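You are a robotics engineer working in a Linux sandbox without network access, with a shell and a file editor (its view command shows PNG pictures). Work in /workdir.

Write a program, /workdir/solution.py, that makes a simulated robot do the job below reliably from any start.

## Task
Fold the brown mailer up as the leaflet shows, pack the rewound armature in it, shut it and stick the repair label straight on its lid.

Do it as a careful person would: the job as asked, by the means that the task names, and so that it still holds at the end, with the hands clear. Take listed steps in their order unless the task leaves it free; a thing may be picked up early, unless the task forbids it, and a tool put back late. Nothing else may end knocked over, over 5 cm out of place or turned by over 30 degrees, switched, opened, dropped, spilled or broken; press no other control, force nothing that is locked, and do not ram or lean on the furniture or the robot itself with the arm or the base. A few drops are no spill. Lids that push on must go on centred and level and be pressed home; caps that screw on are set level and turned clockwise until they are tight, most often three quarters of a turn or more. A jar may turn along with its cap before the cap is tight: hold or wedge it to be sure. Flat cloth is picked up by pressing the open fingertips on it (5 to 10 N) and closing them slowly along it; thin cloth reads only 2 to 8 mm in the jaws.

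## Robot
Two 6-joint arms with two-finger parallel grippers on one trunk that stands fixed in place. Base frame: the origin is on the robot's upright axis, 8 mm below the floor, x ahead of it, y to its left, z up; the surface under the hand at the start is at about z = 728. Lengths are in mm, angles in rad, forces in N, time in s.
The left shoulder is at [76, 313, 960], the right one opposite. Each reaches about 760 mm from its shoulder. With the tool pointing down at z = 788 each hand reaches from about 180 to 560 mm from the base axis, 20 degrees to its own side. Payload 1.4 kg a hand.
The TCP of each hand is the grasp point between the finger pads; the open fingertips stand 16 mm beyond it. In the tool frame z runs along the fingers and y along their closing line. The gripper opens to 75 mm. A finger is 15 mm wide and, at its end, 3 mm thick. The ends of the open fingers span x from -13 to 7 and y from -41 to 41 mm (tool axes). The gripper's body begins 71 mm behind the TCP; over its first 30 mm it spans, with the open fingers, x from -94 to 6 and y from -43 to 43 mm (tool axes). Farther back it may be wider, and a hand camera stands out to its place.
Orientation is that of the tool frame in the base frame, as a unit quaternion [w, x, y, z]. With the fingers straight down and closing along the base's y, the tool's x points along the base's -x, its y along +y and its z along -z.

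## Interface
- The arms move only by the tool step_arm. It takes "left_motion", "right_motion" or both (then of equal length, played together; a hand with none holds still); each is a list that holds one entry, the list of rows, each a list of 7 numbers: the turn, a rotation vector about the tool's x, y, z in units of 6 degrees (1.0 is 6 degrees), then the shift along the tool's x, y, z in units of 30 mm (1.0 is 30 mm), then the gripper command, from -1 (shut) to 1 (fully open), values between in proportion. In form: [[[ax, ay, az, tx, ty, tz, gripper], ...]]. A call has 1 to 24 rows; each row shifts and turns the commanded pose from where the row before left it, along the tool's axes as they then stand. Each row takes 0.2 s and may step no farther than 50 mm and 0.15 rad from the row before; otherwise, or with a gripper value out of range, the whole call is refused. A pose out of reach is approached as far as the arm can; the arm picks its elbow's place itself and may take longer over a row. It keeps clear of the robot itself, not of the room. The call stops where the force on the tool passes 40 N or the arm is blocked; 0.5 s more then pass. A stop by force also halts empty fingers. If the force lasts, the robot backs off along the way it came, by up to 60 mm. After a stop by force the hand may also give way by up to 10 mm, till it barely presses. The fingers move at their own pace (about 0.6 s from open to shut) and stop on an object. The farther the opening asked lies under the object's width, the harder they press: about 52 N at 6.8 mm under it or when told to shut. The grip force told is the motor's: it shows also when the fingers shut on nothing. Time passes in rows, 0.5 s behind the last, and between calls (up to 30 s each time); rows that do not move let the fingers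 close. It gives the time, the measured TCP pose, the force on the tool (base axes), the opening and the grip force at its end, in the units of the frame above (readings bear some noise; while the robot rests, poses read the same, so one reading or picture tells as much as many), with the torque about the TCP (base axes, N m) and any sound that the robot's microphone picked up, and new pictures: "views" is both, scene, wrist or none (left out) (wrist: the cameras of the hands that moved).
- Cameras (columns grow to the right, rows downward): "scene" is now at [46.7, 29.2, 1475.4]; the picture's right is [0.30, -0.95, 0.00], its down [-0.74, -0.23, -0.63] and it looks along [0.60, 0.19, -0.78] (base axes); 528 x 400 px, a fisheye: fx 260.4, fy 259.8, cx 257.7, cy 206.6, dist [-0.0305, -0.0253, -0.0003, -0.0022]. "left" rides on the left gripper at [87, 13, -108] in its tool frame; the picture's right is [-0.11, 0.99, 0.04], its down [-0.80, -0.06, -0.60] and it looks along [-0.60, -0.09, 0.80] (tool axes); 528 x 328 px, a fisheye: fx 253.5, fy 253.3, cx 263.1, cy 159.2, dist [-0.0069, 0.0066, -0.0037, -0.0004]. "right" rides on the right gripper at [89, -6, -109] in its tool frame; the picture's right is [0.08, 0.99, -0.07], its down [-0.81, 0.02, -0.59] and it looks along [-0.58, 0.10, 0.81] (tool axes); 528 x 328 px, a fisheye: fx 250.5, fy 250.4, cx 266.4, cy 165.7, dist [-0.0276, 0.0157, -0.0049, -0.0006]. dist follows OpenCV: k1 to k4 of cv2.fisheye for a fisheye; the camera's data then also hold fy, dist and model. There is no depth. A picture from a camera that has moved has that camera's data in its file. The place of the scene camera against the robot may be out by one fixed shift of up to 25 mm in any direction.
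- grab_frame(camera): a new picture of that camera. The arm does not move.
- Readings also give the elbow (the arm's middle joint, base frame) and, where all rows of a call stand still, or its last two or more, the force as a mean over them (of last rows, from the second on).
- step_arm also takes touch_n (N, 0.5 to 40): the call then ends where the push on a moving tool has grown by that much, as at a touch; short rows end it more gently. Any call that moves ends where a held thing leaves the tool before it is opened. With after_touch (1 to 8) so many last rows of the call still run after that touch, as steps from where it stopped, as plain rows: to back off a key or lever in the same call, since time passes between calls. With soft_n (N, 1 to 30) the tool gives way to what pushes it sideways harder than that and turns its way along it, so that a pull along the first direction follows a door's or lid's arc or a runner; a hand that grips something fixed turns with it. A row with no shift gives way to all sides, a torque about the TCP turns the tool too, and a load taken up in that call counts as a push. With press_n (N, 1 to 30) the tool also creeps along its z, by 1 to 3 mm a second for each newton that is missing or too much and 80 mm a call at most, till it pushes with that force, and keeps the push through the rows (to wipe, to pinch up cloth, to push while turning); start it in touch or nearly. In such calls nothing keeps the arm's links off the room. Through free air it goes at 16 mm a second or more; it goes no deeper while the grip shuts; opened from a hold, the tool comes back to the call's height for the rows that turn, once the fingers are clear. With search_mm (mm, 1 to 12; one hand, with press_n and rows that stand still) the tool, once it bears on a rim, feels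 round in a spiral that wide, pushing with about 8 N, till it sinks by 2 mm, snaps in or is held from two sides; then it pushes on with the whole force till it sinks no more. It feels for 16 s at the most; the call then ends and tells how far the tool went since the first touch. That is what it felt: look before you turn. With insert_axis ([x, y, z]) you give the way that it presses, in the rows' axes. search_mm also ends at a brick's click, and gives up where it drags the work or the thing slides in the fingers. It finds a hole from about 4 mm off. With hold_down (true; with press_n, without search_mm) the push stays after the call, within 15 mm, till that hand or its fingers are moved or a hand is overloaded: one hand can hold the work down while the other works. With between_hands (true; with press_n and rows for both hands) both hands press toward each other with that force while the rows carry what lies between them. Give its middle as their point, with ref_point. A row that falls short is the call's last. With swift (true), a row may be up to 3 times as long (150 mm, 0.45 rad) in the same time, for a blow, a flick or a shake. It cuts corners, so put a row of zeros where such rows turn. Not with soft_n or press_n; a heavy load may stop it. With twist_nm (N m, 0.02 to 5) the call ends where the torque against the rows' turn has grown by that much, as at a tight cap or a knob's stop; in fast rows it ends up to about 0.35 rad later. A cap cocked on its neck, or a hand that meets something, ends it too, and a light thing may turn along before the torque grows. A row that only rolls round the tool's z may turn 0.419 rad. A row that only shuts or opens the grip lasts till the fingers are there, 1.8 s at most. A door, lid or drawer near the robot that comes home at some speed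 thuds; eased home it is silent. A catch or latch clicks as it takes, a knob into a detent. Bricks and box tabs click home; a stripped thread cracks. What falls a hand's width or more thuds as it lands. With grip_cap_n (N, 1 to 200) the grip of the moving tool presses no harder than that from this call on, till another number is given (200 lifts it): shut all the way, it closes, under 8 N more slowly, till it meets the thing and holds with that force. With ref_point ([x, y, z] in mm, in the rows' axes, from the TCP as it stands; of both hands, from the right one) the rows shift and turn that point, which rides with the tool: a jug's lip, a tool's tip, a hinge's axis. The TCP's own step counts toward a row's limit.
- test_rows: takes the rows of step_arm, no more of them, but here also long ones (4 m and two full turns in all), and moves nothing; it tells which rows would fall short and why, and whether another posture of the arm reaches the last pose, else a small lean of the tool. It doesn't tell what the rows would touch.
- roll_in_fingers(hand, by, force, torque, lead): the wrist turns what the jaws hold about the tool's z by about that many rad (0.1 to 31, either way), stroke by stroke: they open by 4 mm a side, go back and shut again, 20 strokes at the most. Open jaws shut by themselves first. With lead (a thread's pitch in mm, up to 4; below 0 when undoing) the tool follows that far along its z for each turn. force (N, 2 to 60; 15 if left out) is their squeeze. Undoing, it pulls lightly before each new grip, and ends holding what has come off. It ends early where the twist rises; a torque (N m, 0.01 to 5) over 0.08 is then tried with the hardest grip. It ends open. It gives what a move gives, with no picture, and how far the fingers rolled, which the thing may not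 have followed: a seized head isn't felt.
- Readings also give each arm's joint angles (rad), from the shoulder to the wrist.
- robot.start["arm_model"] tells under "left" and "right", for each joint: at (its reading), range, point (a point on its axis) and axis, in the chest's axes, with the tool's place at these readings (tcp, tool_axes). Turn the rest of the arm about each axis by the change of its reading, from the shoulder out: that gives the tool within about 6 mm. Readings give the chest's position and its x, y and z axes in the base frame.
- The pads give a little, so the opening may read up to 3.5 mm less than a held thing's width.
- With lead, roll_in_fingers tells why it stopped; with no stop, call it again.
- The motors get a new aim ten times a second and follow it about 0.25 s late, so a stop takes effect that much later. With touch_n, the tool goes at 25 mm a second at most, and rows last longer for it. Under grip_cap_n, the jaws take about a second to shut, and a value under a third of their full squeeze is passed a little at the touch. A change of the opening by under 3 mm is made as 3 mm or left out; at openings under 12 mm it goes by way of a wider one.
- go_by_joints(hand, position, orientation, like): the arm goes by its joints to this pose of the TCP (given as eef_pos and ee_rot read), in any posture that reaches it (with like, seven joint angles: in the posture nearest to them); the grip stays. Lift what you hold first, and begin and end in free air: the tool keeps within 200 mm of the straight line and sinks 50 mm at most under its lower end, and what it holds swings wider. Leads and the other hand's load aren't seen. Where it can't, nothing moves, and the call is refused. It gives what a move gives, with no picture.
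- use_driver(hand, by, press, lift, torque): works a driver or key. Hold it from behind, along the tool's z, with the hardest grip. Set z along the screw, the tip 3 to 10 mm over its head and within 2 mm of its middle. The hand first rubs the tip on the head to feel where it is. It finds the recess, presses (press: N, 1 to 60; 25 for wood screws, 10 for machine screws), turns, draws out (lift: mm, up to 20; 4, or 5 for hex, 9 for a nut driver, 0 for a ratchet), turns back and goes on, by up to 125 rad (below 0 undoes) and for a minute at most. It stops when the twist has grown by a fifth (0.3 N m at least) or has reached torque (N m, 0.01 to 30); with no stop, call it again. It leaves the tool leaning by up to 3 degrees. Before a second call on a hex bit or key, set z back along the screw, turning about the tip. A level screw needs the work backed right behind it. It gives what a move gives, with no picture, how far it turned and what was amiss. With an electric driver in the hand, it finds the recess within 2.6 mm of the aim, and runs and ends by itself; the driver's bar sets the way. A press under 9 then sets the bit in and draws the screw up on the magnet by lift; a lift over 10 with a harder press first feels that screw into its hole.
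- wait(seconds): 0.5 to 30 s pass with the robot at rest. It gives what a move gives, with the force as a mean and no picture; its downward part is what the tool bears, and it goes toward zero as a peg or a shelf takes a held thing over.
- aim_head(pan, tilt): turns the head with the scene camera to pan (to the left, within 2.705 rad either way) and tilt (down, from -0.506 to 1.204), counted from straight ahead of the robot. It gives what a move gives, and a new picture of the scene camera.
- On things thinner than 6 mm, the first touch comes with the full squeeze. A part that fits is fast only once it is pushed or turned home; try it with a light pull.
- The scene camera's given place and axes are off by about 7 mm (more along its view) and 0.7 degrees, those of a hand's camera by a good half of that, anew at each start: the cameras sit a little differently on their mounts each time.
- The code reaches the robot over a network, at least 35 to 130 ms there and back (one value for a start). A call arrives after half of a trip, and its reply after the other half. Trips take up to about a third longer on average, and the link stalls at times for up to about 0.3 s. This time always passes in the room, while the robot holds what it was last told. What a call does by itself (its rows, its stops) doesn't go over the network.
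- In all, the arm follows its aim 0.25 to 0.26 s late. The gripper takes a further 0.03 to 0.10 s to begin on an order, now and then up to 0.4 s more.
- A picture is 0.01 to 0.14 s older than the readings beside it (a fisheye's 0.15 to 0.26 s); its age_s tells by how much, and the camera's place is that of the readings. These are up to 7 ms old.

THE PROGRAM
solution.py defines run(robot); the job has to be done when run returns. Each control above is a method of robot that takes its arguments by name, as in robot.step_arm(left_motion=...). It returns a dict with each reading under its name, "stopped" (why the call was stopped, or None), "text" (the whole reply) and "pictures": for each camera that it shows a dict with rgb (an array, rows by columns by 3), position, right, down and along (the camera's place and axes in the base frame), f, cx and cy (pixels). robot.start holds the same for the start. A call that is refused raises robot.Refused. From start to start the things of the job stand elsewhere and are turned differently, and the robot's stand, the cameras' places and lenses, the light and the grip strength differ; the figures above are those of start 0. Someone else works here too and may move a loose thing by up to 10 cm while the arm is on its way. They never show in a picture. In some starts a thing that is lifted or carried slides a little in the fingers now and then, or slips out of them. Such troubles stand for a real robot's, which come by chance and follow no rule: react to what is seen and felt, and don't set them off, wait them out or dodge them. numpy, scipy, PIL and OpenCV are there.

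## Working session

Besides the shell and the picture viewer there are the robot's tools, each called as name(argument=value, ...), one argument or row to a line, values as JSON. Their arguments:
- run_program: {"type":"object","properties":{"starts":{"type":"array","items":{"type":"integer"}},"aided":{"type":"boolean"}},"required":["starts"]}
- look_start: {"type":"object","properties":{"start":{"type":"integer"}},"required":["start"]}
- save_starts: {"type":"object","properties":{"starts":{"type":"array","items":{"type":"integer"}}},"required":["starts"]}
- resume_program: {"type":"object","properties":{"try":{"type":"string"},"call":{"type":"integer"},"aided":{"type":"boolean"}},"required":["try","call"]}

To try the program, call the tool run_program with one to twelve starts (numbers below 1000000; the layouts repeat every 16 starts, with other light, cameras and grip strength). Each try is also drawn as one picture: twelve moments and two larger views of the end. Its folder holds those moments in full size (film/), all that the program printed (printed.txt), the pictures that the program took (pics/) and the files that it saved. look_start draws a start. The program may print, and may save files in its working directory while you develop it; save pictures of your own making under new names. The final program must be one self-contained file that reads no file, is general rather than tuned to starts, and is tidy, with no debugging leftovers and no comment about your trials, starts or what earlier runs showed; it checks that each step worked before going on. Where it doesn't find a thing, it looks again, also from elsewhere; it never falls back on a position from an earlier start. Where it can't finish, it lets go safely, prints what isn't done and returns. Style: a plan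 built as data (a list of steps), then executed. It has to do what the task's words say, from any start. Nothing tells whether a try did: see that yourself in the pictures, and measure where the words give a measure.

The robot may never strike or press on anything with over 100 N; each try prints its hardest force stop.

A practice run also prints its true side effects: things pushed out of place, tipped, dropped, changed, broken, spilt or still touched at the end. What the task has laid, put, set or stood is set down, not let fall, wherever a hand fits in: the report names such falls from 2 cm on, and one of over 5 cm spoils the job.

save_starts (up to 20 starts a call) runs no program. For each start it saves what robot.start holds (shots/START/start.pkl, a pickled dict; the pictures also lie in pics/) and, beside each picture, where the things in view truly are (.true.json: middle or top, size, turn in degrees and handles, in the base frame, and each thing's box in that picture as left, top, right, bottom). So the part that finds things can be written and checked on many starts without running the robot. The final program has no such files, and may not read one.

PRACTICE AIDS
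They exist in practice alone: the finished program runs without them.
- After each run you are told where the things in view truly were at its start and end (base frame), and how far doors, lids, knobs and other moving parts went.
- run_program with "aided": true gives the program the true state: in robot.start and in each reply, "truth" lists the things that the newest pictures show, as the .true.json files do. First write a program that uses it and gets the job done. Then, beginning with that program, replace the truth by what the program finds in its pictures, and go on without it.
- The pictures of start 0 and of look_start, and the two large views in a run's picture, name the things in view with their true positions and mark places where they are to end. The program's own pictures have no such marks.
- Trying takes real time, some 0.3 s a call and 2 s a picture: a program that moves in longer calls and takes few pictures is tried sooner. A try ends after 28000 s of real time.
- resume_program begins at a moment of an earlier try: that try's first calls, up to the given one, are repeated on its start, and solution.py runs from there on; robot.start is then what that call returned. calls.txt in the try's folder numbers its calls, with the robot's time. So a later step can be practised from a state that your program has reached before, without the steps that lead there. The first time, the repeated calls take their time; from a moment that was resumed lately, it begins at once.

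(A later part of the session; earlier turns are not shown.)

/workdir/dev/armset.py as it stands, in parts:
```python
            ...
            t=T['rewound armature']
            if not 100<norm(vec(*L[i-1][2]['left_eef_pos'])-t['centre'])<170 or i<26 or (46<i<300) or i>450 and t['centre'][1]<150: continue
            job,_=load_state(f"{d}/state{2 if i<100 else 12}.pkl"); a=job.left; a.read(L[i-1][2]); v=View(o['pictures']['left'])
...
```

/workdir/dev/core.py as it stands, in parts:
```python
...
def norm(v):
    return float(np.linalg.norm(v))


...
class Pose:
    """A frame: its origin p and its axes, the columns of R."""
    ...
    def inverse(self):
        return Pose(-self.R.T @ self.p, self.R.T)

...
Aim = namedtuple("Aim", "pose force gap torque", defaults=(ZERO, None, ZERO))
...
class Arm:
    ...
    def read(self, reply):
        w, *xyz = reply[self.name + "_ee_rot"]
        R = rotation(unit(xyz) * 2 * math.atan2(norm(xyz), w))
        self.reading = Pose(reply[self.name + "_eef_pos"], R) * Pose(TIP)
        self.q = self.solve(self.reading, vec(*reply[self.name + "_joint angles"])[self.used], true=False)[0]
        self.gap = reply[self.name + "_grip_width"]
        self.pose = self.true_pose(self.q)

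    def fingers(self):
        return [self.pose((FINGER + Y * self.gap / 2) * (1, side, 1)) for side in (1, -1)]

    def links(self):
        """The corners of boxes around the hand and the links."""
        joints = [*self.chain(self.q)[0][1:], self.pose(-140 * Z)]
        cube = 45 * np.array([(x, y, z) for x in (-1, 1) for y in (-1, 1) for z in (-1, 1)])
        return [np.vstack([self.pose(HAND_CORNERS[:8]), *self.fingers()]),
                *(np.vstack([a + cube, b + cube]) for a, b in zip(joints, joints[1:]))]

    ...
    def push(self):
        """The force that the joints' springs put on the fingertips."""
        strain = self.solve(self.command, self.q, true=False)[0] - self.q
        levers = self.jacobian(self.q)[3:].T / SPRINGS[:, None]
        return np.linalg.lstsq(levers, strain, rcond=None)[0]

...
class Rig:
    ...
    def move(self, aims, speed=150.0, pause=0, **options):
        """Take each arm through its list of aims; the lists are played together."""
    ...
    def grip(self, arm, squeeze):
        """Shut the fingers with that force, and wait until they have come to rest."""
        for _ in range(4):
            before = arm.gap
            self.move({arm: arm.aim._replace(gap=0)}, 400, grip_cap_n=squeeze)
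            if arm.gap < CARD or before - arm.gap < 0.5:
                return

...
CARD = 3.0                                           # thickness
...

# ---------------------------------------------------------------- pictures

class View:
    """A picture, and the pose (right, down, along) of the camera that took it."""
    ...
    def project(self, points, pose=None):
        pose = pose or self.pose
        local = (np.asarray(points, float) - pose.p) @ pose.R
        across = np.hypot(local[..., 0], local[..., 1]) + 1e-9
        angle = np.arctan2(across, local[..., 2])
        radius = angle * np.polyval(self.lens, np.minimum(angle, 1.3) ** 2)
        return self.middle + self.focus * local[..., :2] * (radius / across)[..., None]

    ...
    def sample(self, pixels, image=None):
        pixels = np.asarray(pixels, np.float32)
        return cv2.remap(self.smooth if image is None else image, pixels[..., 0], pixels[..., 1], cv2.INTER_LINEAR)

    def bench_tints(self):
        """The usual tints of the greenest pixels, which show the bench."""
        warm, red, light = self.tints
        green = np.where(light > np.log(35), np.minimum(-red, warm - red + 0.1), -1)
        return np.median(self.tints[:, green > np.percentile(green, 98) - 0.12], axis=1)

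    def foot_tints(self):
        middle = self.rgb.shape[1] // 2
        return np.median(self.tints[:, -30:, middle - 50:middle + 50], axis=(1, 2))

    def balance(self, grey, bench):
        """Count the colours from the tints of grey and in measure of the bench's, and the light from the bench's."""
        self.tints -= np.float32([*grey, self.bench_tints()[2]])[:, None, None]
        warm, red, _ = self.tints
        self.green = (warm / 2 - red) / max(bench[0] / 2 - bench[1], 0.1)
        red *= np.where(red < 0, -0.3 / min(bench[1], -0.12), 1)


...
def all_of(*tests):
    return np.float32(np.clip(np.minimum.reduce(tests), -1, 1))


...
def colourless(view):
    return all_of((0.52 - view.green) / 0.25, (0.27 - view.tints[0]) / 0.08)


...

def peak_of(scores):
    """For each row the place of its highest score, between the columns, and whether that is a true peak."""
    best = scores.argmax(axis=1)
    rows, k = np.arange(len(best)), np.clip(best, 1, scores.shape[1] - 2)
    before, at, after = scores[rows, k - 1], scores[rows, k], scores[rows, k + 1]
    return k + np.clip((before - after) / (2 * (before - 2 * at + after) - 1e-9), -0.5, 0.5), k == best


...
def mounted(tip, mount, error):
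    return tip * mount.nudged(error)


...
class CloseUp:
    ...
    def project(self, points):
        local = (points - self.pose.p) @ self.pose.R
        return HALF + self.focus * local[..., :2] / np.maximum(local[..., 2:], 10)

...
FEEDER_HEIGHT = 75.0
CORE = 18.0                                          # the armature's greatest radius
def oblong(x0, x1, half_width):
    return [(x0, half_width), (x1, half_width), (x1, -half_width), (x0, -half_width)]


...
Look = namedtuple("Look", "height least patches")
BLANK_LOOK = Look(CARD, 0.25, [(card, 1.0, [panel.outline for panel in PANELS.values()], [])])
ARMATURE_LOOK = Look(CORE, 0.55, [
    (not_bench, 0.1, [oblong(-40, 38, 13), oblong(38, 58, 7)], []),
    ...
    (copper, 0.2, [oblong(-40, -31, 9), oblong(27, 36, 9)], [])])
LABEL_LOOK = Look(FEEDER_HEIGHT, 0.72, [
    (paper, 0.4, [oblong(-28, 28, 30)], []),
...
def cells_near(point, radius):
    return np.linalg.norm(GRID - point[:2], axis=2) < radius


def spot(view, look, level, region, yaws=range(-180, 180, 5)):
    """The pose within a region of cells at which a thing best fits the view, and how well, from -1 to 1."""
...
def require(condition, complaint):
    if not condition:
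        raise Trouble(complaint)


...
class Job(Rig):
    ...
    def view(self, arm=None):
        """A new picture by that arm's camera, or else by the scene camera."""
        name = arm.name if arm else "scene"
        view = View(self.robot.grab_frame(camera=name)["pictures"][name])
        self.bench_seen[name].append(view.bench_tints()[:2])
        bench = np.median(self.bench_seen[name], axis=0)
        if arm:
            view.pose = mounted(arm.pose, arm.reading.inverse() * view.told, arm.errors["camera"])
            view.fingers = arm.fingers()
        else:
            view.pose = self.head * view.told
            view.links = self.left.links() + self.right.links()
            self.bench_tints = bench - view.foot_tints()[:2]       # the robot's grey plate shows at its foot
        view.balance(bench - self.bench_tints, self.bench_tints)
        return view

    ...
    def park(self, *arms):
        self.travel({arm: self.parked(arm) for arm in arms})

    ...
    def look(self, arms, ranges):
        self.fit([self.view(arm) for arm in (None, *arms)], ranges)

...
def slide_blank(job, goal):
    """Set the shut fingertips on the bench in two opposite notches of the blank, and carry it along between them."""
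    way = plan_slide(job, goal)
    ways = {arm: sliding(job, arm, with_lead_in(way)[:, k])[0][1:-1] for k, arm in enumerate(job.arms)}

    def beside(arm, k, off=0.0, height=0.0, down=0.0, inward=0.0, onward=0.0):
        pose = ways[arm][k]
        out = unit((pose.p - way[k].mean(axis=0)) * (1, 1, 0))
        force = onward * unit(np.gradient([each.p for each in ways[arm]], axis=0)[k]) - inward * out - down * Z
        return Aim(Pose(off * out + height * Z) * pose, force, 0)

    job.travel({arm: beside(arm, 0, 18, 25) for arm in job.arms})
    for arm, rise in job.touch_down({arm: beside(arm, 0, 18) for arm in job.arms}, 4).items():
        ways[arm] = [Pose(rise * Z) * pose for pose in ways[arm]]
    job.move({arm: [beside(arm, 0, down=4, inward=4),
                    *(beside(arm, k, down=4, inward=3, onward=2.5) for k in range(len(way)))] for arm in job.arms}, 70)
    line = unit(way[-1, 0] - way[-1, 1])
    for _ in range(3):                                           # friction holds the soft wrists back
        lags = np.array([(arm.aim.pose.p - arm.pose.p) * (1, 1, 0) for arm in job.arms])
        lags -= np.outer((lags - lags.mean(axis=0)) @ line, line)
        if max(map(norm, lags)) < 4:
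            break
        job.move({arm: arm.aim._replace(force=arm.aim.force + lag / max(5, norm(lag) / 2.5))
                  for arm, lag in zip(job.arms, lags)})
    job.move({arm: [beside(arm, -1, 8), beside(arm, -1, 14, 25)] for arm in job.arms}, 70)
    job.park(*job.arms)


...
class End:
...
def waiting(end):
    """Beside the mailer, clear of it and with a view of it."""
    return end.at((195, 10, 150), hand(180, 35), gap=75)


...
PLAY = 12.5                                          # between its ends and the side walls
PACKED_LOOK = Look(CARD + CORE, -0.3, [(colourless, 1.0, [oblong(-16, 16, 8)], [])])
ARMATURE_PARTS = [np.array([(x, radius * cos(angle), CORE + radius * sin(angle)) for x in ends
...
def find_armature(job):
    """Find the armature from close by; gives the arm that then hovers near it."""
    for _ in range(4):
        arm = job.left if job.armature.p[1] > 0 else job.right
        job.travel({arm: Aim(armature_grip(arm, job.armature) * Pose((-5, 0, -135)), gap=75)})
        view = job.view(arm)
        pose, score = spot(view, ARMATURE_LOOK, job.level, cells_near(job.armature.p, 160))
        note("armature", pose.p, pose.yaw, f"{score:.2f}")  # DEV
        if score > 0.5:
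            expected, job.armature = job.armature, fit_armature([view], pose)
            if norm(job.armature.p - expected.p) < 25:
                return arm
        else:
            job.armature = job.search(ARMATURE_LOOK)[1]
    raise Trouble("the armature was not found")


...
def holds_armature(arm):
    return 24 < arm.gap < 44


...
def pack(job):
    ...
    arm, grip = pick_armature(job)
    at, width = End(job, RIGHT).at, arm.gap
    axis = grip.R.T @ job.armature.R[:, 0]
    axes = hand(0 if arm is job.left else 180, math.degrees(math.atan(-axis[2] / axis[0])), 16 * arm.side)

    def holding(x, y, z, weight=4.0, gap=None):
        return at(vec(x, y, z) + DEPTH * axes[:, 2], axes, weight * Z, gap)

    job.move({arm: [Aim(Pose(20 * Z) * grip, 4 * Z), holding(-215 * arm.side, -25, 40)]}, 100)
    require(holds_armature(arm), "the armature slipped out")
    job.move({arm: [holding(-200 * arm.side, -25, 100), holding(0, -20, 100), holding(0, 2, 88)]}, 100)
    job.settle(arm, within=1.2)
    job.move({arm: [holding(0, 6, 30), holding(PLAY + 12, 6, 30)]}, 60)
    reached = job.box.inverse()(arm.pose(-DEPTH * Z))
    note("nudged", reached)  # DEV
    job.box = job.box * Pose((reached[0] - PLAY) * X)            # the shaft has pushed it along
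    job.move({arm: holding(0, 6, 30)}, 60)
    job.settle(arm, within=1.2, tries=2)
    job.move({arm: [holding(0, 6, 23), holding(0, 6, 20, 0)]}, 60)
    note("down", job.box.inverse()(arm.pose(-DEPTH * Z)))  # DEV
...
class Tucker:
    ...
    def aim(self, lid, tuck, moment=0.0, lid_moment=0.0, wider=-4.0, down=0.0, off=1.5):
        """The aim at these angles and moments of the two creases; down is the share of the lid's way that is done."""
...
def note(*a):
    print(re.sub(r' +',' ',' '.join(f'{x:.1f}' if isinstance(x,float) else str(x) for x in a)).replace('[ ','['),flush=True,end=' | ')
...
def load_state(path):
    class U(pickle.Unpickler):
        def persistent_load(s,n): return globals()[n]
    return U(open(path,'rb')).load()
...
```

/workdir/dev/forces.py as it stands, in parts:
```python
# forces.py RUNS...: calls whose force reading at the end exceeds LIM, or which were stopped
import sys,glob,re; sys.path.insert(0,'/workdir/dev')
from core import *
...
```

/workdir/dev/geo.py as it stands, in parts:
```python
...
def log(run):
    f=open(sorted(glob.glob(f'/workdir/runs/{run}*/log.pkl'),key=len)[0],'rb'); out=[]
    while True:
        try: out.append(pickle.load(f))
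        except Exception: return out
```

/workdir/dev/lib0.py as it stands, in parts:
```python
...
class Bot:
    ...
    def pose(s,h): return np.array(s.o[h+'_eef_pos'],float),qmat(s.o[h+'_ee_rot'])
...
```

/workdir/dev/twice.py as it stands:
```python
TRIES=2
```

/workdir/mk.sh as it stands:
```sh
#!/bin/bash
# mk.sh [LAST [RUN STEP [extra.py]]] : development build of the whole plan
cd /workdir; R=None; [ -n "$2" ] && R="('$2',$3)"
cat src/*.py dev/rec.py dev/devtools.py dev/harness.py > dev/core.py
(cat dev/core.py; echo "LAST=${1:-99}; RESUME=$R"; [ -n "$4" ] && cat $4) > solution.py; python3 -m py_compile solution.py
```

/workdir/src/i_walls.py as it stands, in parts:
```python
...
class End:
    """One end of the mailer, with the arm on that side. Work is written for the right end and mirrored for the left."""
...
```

```bash
cd /workdir && cat > dev/views.py <<'E'
# the program's views of a logged run, rebuilt with the present colour balance: views(run, state) -> job, L, {call: view}
import sys,glob,collections; sys.path.insert(0,'/workdir/dev')
from core import *
from geo import log
def views(run,state,first,last):
    L=log(run); job,_=load_state(f'/workdir/runs/{run}/state{state}.pkl'); seen=collections.defaultdict(list); out={}
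    for i,(nm,kw,o,tag) in enumerate(L[:last+1]):
        if nm!='grab_frame' or tag and i<first: continue
        c=kw['camera']; v=View(o['pictures'][c]); seen[c].append(v.bench_tints()[:2]); b=np.median(seen[c],axis=0)
        if c=='scene': green=b-v.foot_tints()[:2]
        if i<first: continue
        r=[x[2] for x in L[:i] if 'left_eef_pos' in x[2]][-1]
        for a in job.arms: a.read(r)
        v.balance(b-green,green); v.name=c; out[i]=v
        if c=='scene': v.pose=job.head*v.told; v.links=job.left.links()+job.right.links()
        else: a=getattr(job,c); v.pose=mounted(a.pose,a.reading.inverse()*v.told,a.errors['camera']); v.fingers=a.fingers()
    return job,L,out
def call_of(run,state): return load_state(f'/workdir/runs/{run}/state{state}.pkl')[1]
def runs_with(state,pat='1[0-9][0-9]'): return sorted(p.split('/')[-2] for p in glob.glob(f'/workdir/runs/{pat}*/state{state}.pkl') if glob.glob(p.replace(f'state{state}','state1')))
E
cat > tmp/v.py <<'E'
import sys; sys.path.insert(0,'/workdir/dev')
from views import *
np.set_printoptions(precision=2)
ims=[]
for r in runs_with(13,'10[6-8]'):
    n=call_of(r,13); job,L,V=views(r,13,n-2,n)
    print(r,np.array([spot(v,PACKED_LOOK,job.level,cells_near(job.box.p,32),[job.box.yaw])[1] for v in V.values()]))
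    G=np.dstack([*np.meshgrid(np.arange(-110,110),np.arange(55,-55,-1)),np.full((110,220),21)])
    ims.append(np.hstack([np.uint8(v.sample(v.project(job.box(G))))[...,::-1] for v in V.values()]))
ims=ims[:12]; cv2.imwrite('tmp/a.png',np.hstack([np.vstack(ims[:6]),np.vstack(ims[6:])]))
E
python3 tmp/v.py
```

```text
106_start10 [0.53 0.91 0.35]
106_start2 [0.83 0.82 0.23]
106_start8 [0.33 0.55 0.47]
107_start11 [ 0.36  0.86 -0.18]
107_start15 [-0.84  0.52 -0.74]
107_start8 [0.29 0.56 0.35]
107_start9 [ 0.52  0.55 -0.01]
108_start12 [0.49 0.91 0.38]
108_start13 [ 0. -1.  0.]
108_start14 [0.32 1.   0.7 ]
108_start32 [ 0.84  0.64 -0.1 ]
108_start33 [ 0.65  0.82 -0.38]
```

View /workdir/tmp/a.png

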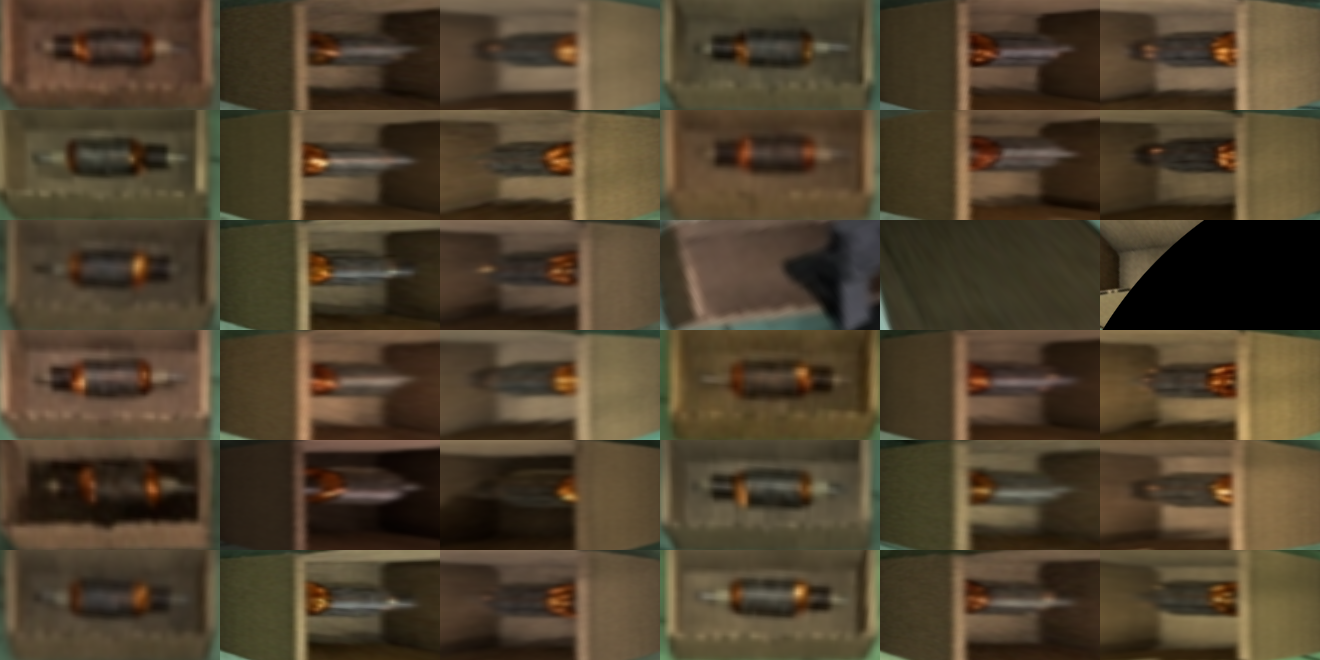

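```bash
cd /workdir && cat > tmp/e.py <<'E'
import sys; sys.path.insert(0,'dev'); from ed import *
sub('d_vision','def peak_of(','''def metal(view):
    """Steel or copper, against card; 0 where it does not show."""
    _, red, light = view.tints
    return (1 + all_of(np.maximum(colourless(view), (red - 0.55) / 0.1), (light + 2.3) / 0.3)) / 2


def peak_of(''')
sub('k_pack','Look(CARD + CORE, -0.3, [(colourless, 1.0, [oblong(-16, 16, 8)], [])])','Look(CARD + CORE, 0.25, [(metal, 1.0, [oblong(-30, 30, 8)], [])])')
sub('f_things','Look(CORE, 0.55, [','Look(CORE, 0.61, [')
sub('f_things','Look(FEEDER_HEIGHT, 0.72, [','Look(FEEDER_HEIGHT, 0.74, [')
sub('k_pack','if score > 0.5:','if score > (0.5 if norm(pose.p - job.armature.p) < 40 else 0.66):')
sub('k_pack','''    job.move({arm: [Aim(Pose(20 * Z) * grip, 4 * Z), holding(-215 * arm.side, -25, 40)]}, 100)
    require(holds_armature(arm), "the armature slipped out")
    job.move({arm: [holding(-200 * arm.side, -25, 100), holding(0, -20, 100), holding(0, 2, 88)]}, 100)
''','''    x, y, _ = job.box.inverse()(grip.p)
    wide = -arm.side * max(abs(x), 280)                          # of the lid's wing, if the hand has to pass that
    around = [holding(wide, y, 40), holding(-280 * arm.side, -25, 40)] if y > 0 else []
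    job.move({arm: [Aim(Pose(20 * Z) * grip, 4 * Z), *around, holding(-225 * arm.side, -25, 40)]}, 100)
    other = End(job, arm.side)
    job.move({other.arm: waiting(other)}, 200)
    job.look([other.arm], {})
    job.park(other.arm)
    require(holds_armature(arm), "the armature slipped out")
    job.move({arm: [holding(-200 * arm.side, -25, 95), holding(0, -20, 95), holding(0, 2, 88)]}, 100)
    require(holds_armature(arm), "the armature slipped out")
''')
sub('h_place','''        job.move({arm: arm.aim._replace(force=arm.aim.force + lag / max(5, norm(lag) / 2.5))
                  for arm, lag in zip(job.arms, lags)})''','''        more = [lag / max(5, norm(lag) / 2.5) + np.clip(-5 - arm.push()[2], 0, 4) * Z for arm, lag in zip(job.arms, lags)]
        note("push", *(a.push() for a in job.arms))  # DEV
        job.move({arm: arm.aim._replace(force=arm.aim.force + force) for arm, force in zip(job.arms, more)})''')
E
python3 tmp/e.py; ./mk.sh 99 "" "" dev/twice.py; grep -n "^LEFT\|^RIGHT" src/*.py; cat > tmp/v.py <<'E'
import sys; sys.path.insert(0,'/workdir/dev')
from views import *
np.set_printoptions(precision=2)
for r in runs_with(13,'10[78]'):
    o=[]
    for st,n in ((12,call_of(r,12)),(13,call_of(r,13))):
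        job,L,V=views(r,st,n-2,n); o+=[np.array([spot(v,PACKED_LOOK,job.level,cells_near(job.box.p,32),[job.box.yaw])[1] for v in V.values()])]
    print(r,*o)
E
python3 tmp/v.py; cat src/i_walls.py | sed -n '44,$p'
```

```text
src/i_walls.py:3:LEFT, RIGHT = -1, 1
107_start11 [0.   0.01 0.  ] [0.53 0.78 0.32]
107_start15 [0. 0. 0.] [0.26 0.65 0.2 ]
107_start8 [0. 0. 0.] [0.47 0.62 0.51]
107_start9 [0. 0. 0.] [0.54 0.72 0.47]
108_start12 [0. 0. 0.] [0.61 0.89 0.56]
108_start13 [0.   0.02 0.  ] [0.06 0.   0.  ]
108_start14 [0.   0.15 0.  ] [0.53 0.89 0.71]
108_start32 [0. 0. 0.] [0.63 0.67 0.32]
108_start33 [0.   0.02 0.  ] [0.59 0.75 0.31]
def lift_front_edge(job, force, height):
    """One finger presses on the front edge, toward the back crease, and carries it up; it then stays off the bench."""
    (left, right), end, gap = job.arms, End(job, RIGHT), 20.0
    edge = FRONT_Y - WALL

    def finger(point, push=ZERO, lean=10.0):
        axes = hand(0, 0, lean)
        return end.at(point + axes[:, 1] * gap / 2, axes, push, gap)

    job.move({right: [finger(vec(MIDWAY, edge - 8, z)) for z in (40, 12)]})
    job.move({right: [finger(vec(MIDWAY, edge - 8, 0)), finger(vec(MIDWAY, edge - 8, 0), -3 * Z),
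                      finger(vec(MIDWAY, edge, 0), 3 * (Y - Z))]}, 30)
    hold = left.aim
    push_against(job, right, [finger(vec(MIDWAY, edge + 2, 0), force * Y - 3 * Z)], left, hold, 0.45, 150)
    met = end.tips(-gap / 2 * Y)[1]
    require(abs(met - edge) < 14, "the finger missed the front edge")
    arc = [finger(tipped(angle)((MIDWAY, met, 0)), tipped(angle).R @ (force * Y + 2 * Z), 10 + max(0, angle - 30) / 4)
           for angle in np.linspace(0, height, 10)]
    push_against(job, right, arc, left, hold, 0.45, 80)
    job.move({right: [finger(tipped(share * height)((MIDWAY, met - off, 0)))
                      for share, off in ((0.8, 0), (0.6, 6), (0.5, 30))], left: hold}, 100)
    peek(job, "free")  # DEV


def holding_front(job, floor, wall, force=ZERO, torque=0.0, gap=0.0):
    """The right hand's aim on the front wall, at that angle to the tipped floor; force acts at the crease."""
    frame = tipped(floor) * swung("front", wall)
    tips = frame((MIDWAY, FRONT_Y - WALL + 35, CARD / 2))
    lever = frame((MIDWAY, FRONT_Y, CARD / 2)) - tips
    return End(job, RIGHT).at(tips, frame.R @ hand(0, 0, 90), force, gap, np.cross(lever, force) - torque * X)


PINNING = hand(0, 0, -35)


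def pin_floor(job):
    """The left hand holds the floor down, which the lid's weight would tip up."""
    at = End(job, RIGHT).at
    job.move({job.left: at((MIDWAY, 120, 160), PINNING)})
    press_down(job, job.left, at, MIDWAY, 25, PINNING, 15)


def raise_front(job):
    """Get a finger under the front wall, grip it, and break the back and front creases."""
    (left, right), at, slant = job.arms, End(job, RIGHT).at, hand(0, 0, -45)
    job.travel({right: at((MIDWAY, -130, 110), hand(0), gap=75), left: at((MIDWAY, 70, 120), slant, gap=0)})
    press_down(job, left, at, MIDWAY, 70, slant, 16)
    job.look([right], {})
    lift_front_edge(job, 11, 36)

    def scoop(floor, depth, gap, force=ZERO, z=0.0):
        axes = hand(0, 0, 55)
        point = tipped(floor)((MIDWAY, FRONT_Y - WALL + depth, z)) + axes[:, 1] * gap / 2
        return at(point, axes, tipped(floor).R @ force, gap)

    job.move({right: [scoop(0, -25, 50, z=40), scoop(0, -15, 50, z=10)]})
    bench = 2.5 + job.touch_down({right: scoop(0, -15, 50, z=2.5)})[right]
    job.move({right: scoop(0, -15, 50, z=bench + 4)})
    job.settle(right, within=1.5)
    job.move({right: scoop(0, 9, 50, z=bench + 4)}, 60)
    note("bench", bench, job.box.inverse()(right.pose.p - right.aim.pose.p + job.box.p))  # DEV
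    job.move({right: [scoop(8, 15, 45, (0, 2, 1.5)), scoop(20, 25, 30, (0, 1.5, 2)), scoop(35, 35, 14, (0, 0.5, 1))]}, 60)
    job.move({right: holding_front(job, 35, 0)}, grip_cap_n=25)
    job.grip(right, 25)
    require(holds_card(right), "the front wall was missed")
    job.move({right: [holding_front(job, floor, 0, tipped(floor).R @ Z * lift)
                      for floor, lift in ((50, 1), (65, 1.4), (50, 0.5), (40, 0))]}, 100)
    job.move({left: [at((MIDWAY, y, z), slant) for y, z in ((70, 4), (90, 130), (270, 150))]})
    job.move({right: [holding_front(job, 40 - wall, wall, -down * Z, torque)
                      for wall, down, torque in ((10, 3, 200), (20, 5, 300), (30, 5, 200), (40, 5, 100))]}, 80)
    job.move({right: [holding_front(job, 0, wall, -7 * Z, 2 * wall) for wall in (60, 75, 90, 100)]}, 100)
    job.move({right: [holding_front(job, 0, wall, -4 * Z, 4 * (wall - 48)) for wall in (80, 60, 48)]}, 100)
    pin_floor(job)
    job.move({right: holding_front(job, 0, 48, gap=25)}, 100, grip_cap_n=200)
    job.move({right: Aim(right.aim.pose * Pose(-50 * Z))})
    job.folds.update(front=47, back=21)


def holds_card(arm):
    return 0.8 < arm.gap < 7


def inspect_sideways(job, ranges):
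    at = End(job, RIGHT).at
    job.move({job.right: at((-20, -190, 130), hand(20, 0, 25), gap=75),
              job.left: at((-30, 215, 150), hand(-35, 10, -25), gap=75)}, 200)
    job.look(job.arms, ranges)


def crease_walls(job):
    """Fold both long walls far beyond upright and hold them there, so that they spring back to about upright."""
    (left, right), at = job.arms, End(job, RIGHT).at
    from_front, from_behind = hand(0, 0, 58), hand(0, 0, -50)

    def on_front(angle, radius, moment):
        frame = swung("front", angle)
        return at(frame((MIDWAY, FRONT_Y - radius, -2.5)), from_front, frame.R @ Z * moment / radius, 0)

    def on_back(angle, radius, moment):
        frame = swung("back", angle)
        return at(frame((MIDWAY, BACK_Y + radius, -2.5)), from_behind, frame.R @ Z * moment / radius, 0)

    job.move({right: at((MIDWAY, -135, 60), from_front, gap=0)})
    front = job.folds["front"]
    job.move({right: [on_front(front - 22, 78, 0), on_front(front - 13, 48, 0)]})
    push_against(job, right, [on_front(*stage) for stage in (
        (50, 48, 0), (70, 48, 80), (90, 48, 170), (105, 48, 210), (120, 45, 240), (135, 42, 270), (143, 40, 350),
        (148, 38, 420))], left, left.aim, 0.4, 80)
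    job.move({right: right.aim._replace(force=job.box.R @ vec(0, 3.5, -11))})
    under = 0.4 * (END_Y - BACK_Y) * sin(job.folds["back"])
    job.move({left: [at((MIDWAY, 25, 4), PINNING), at((MIDWAY, 70, 90), PINNING),
                     *(at((MIDWAY, y, z), from_behind) for y, z in ((265, 140), (265, under), (215, under)))]})
    peek(job, "under")  # DEV
    push_against(job, left, [on_back(*stage) for stage in (
        (22, 180, 0), (40, 175, 80), (55, 150, 110), (65, 90, 130), (75, 50, 150), (90, 50, 180), (105, 50, 210),
        (120, 50, 240), (130, 48, 250), (137, 46, 270))], right, right.aim, 0.6, 100)

    def bearing_down(angle, down, forward):
        return on_back(angle, 44, 0)._replace(force=job.box.R @ vec(0, -forward, -down))

    job.move({left: bearing_down(136, 6, 2.5)})
    peek(job, "both")  # DEV
    stop = on_front(90, 9, 0)._replace(force=job.box.R @ Y * 2.5)
    job.move({right: [*(on_front(*stage) for stage in ((135, 38, 150), (110, 25, 50), (90, 12, 0))), stop]}, 80)
    job.move({left: [bearing_down(142, 9, 3.3), bearing_down(147, 12, 3.8), bearing_down(150, 14, 4)]}, 40)
    job.robot.wait(seconds=12)
    peek(job, "down")  # DEV
    job.move({left: [on_back(*stage) for stage in ((135, 44, 150), (110, 48, 50), (90, 50, 0), (55, 60, 0))],
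              right: [on_front(90, 9, 0), on_front(90, 9, 0), on_front(30, 25, 0), on_front(15, 90, 0)]}, 80)
    job.move({left: at((MIDWAY, 170, 60), from_behind)})
    job.folds.update(front=85, back=85)
    inspect_sideways(job, {"front": (30, 110), "back": (15, 110)})
    require(min(job.folds["front"], job.folds["back"]) > 68, "a wall did not stay up")


def slide_mailer(job, goal):
    """Take the mailer by its standing front wall and slide it to goal."""
    left = job.left
    held = swung("front", job.folds["front"] - 90) * Pose((-30, FRONT_Y, 40), hand(0, 15))
    job.park(job.right)
    job.move({left: [Aim(job.box * Pose((-40, -15, 170), hand(0, 15))), Aim(job.box * held * Pose(-40 * Z), gap=36)]})
    job.settle(left, within=1.5)
    job.move({left: Aim(job.box * held)}, 80)
    job.grip(left, 25)
    require(holds_card(left), "the front wall was missed")
    job.move({left: [Aim(job.box.toward(goal, share) * held, -Z) for share in np.linspace(0, 1, 6)]}, 100)
    job.box = goal
    job.move({left: Aim(goal * held, gap=30)}, 100, grip_cap_n=200)
    job.move({left: Aim(goal * held * Pose(-80 * Z))})


def turn_to_face(job):
    job.move({job.left: [End(job, RIGHT).at((-30, y, 235), hand(0, 15, roll)) for y, roll in ((180, -20), (0, -10))]})
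    slide_mailer(job, job.facing)
```

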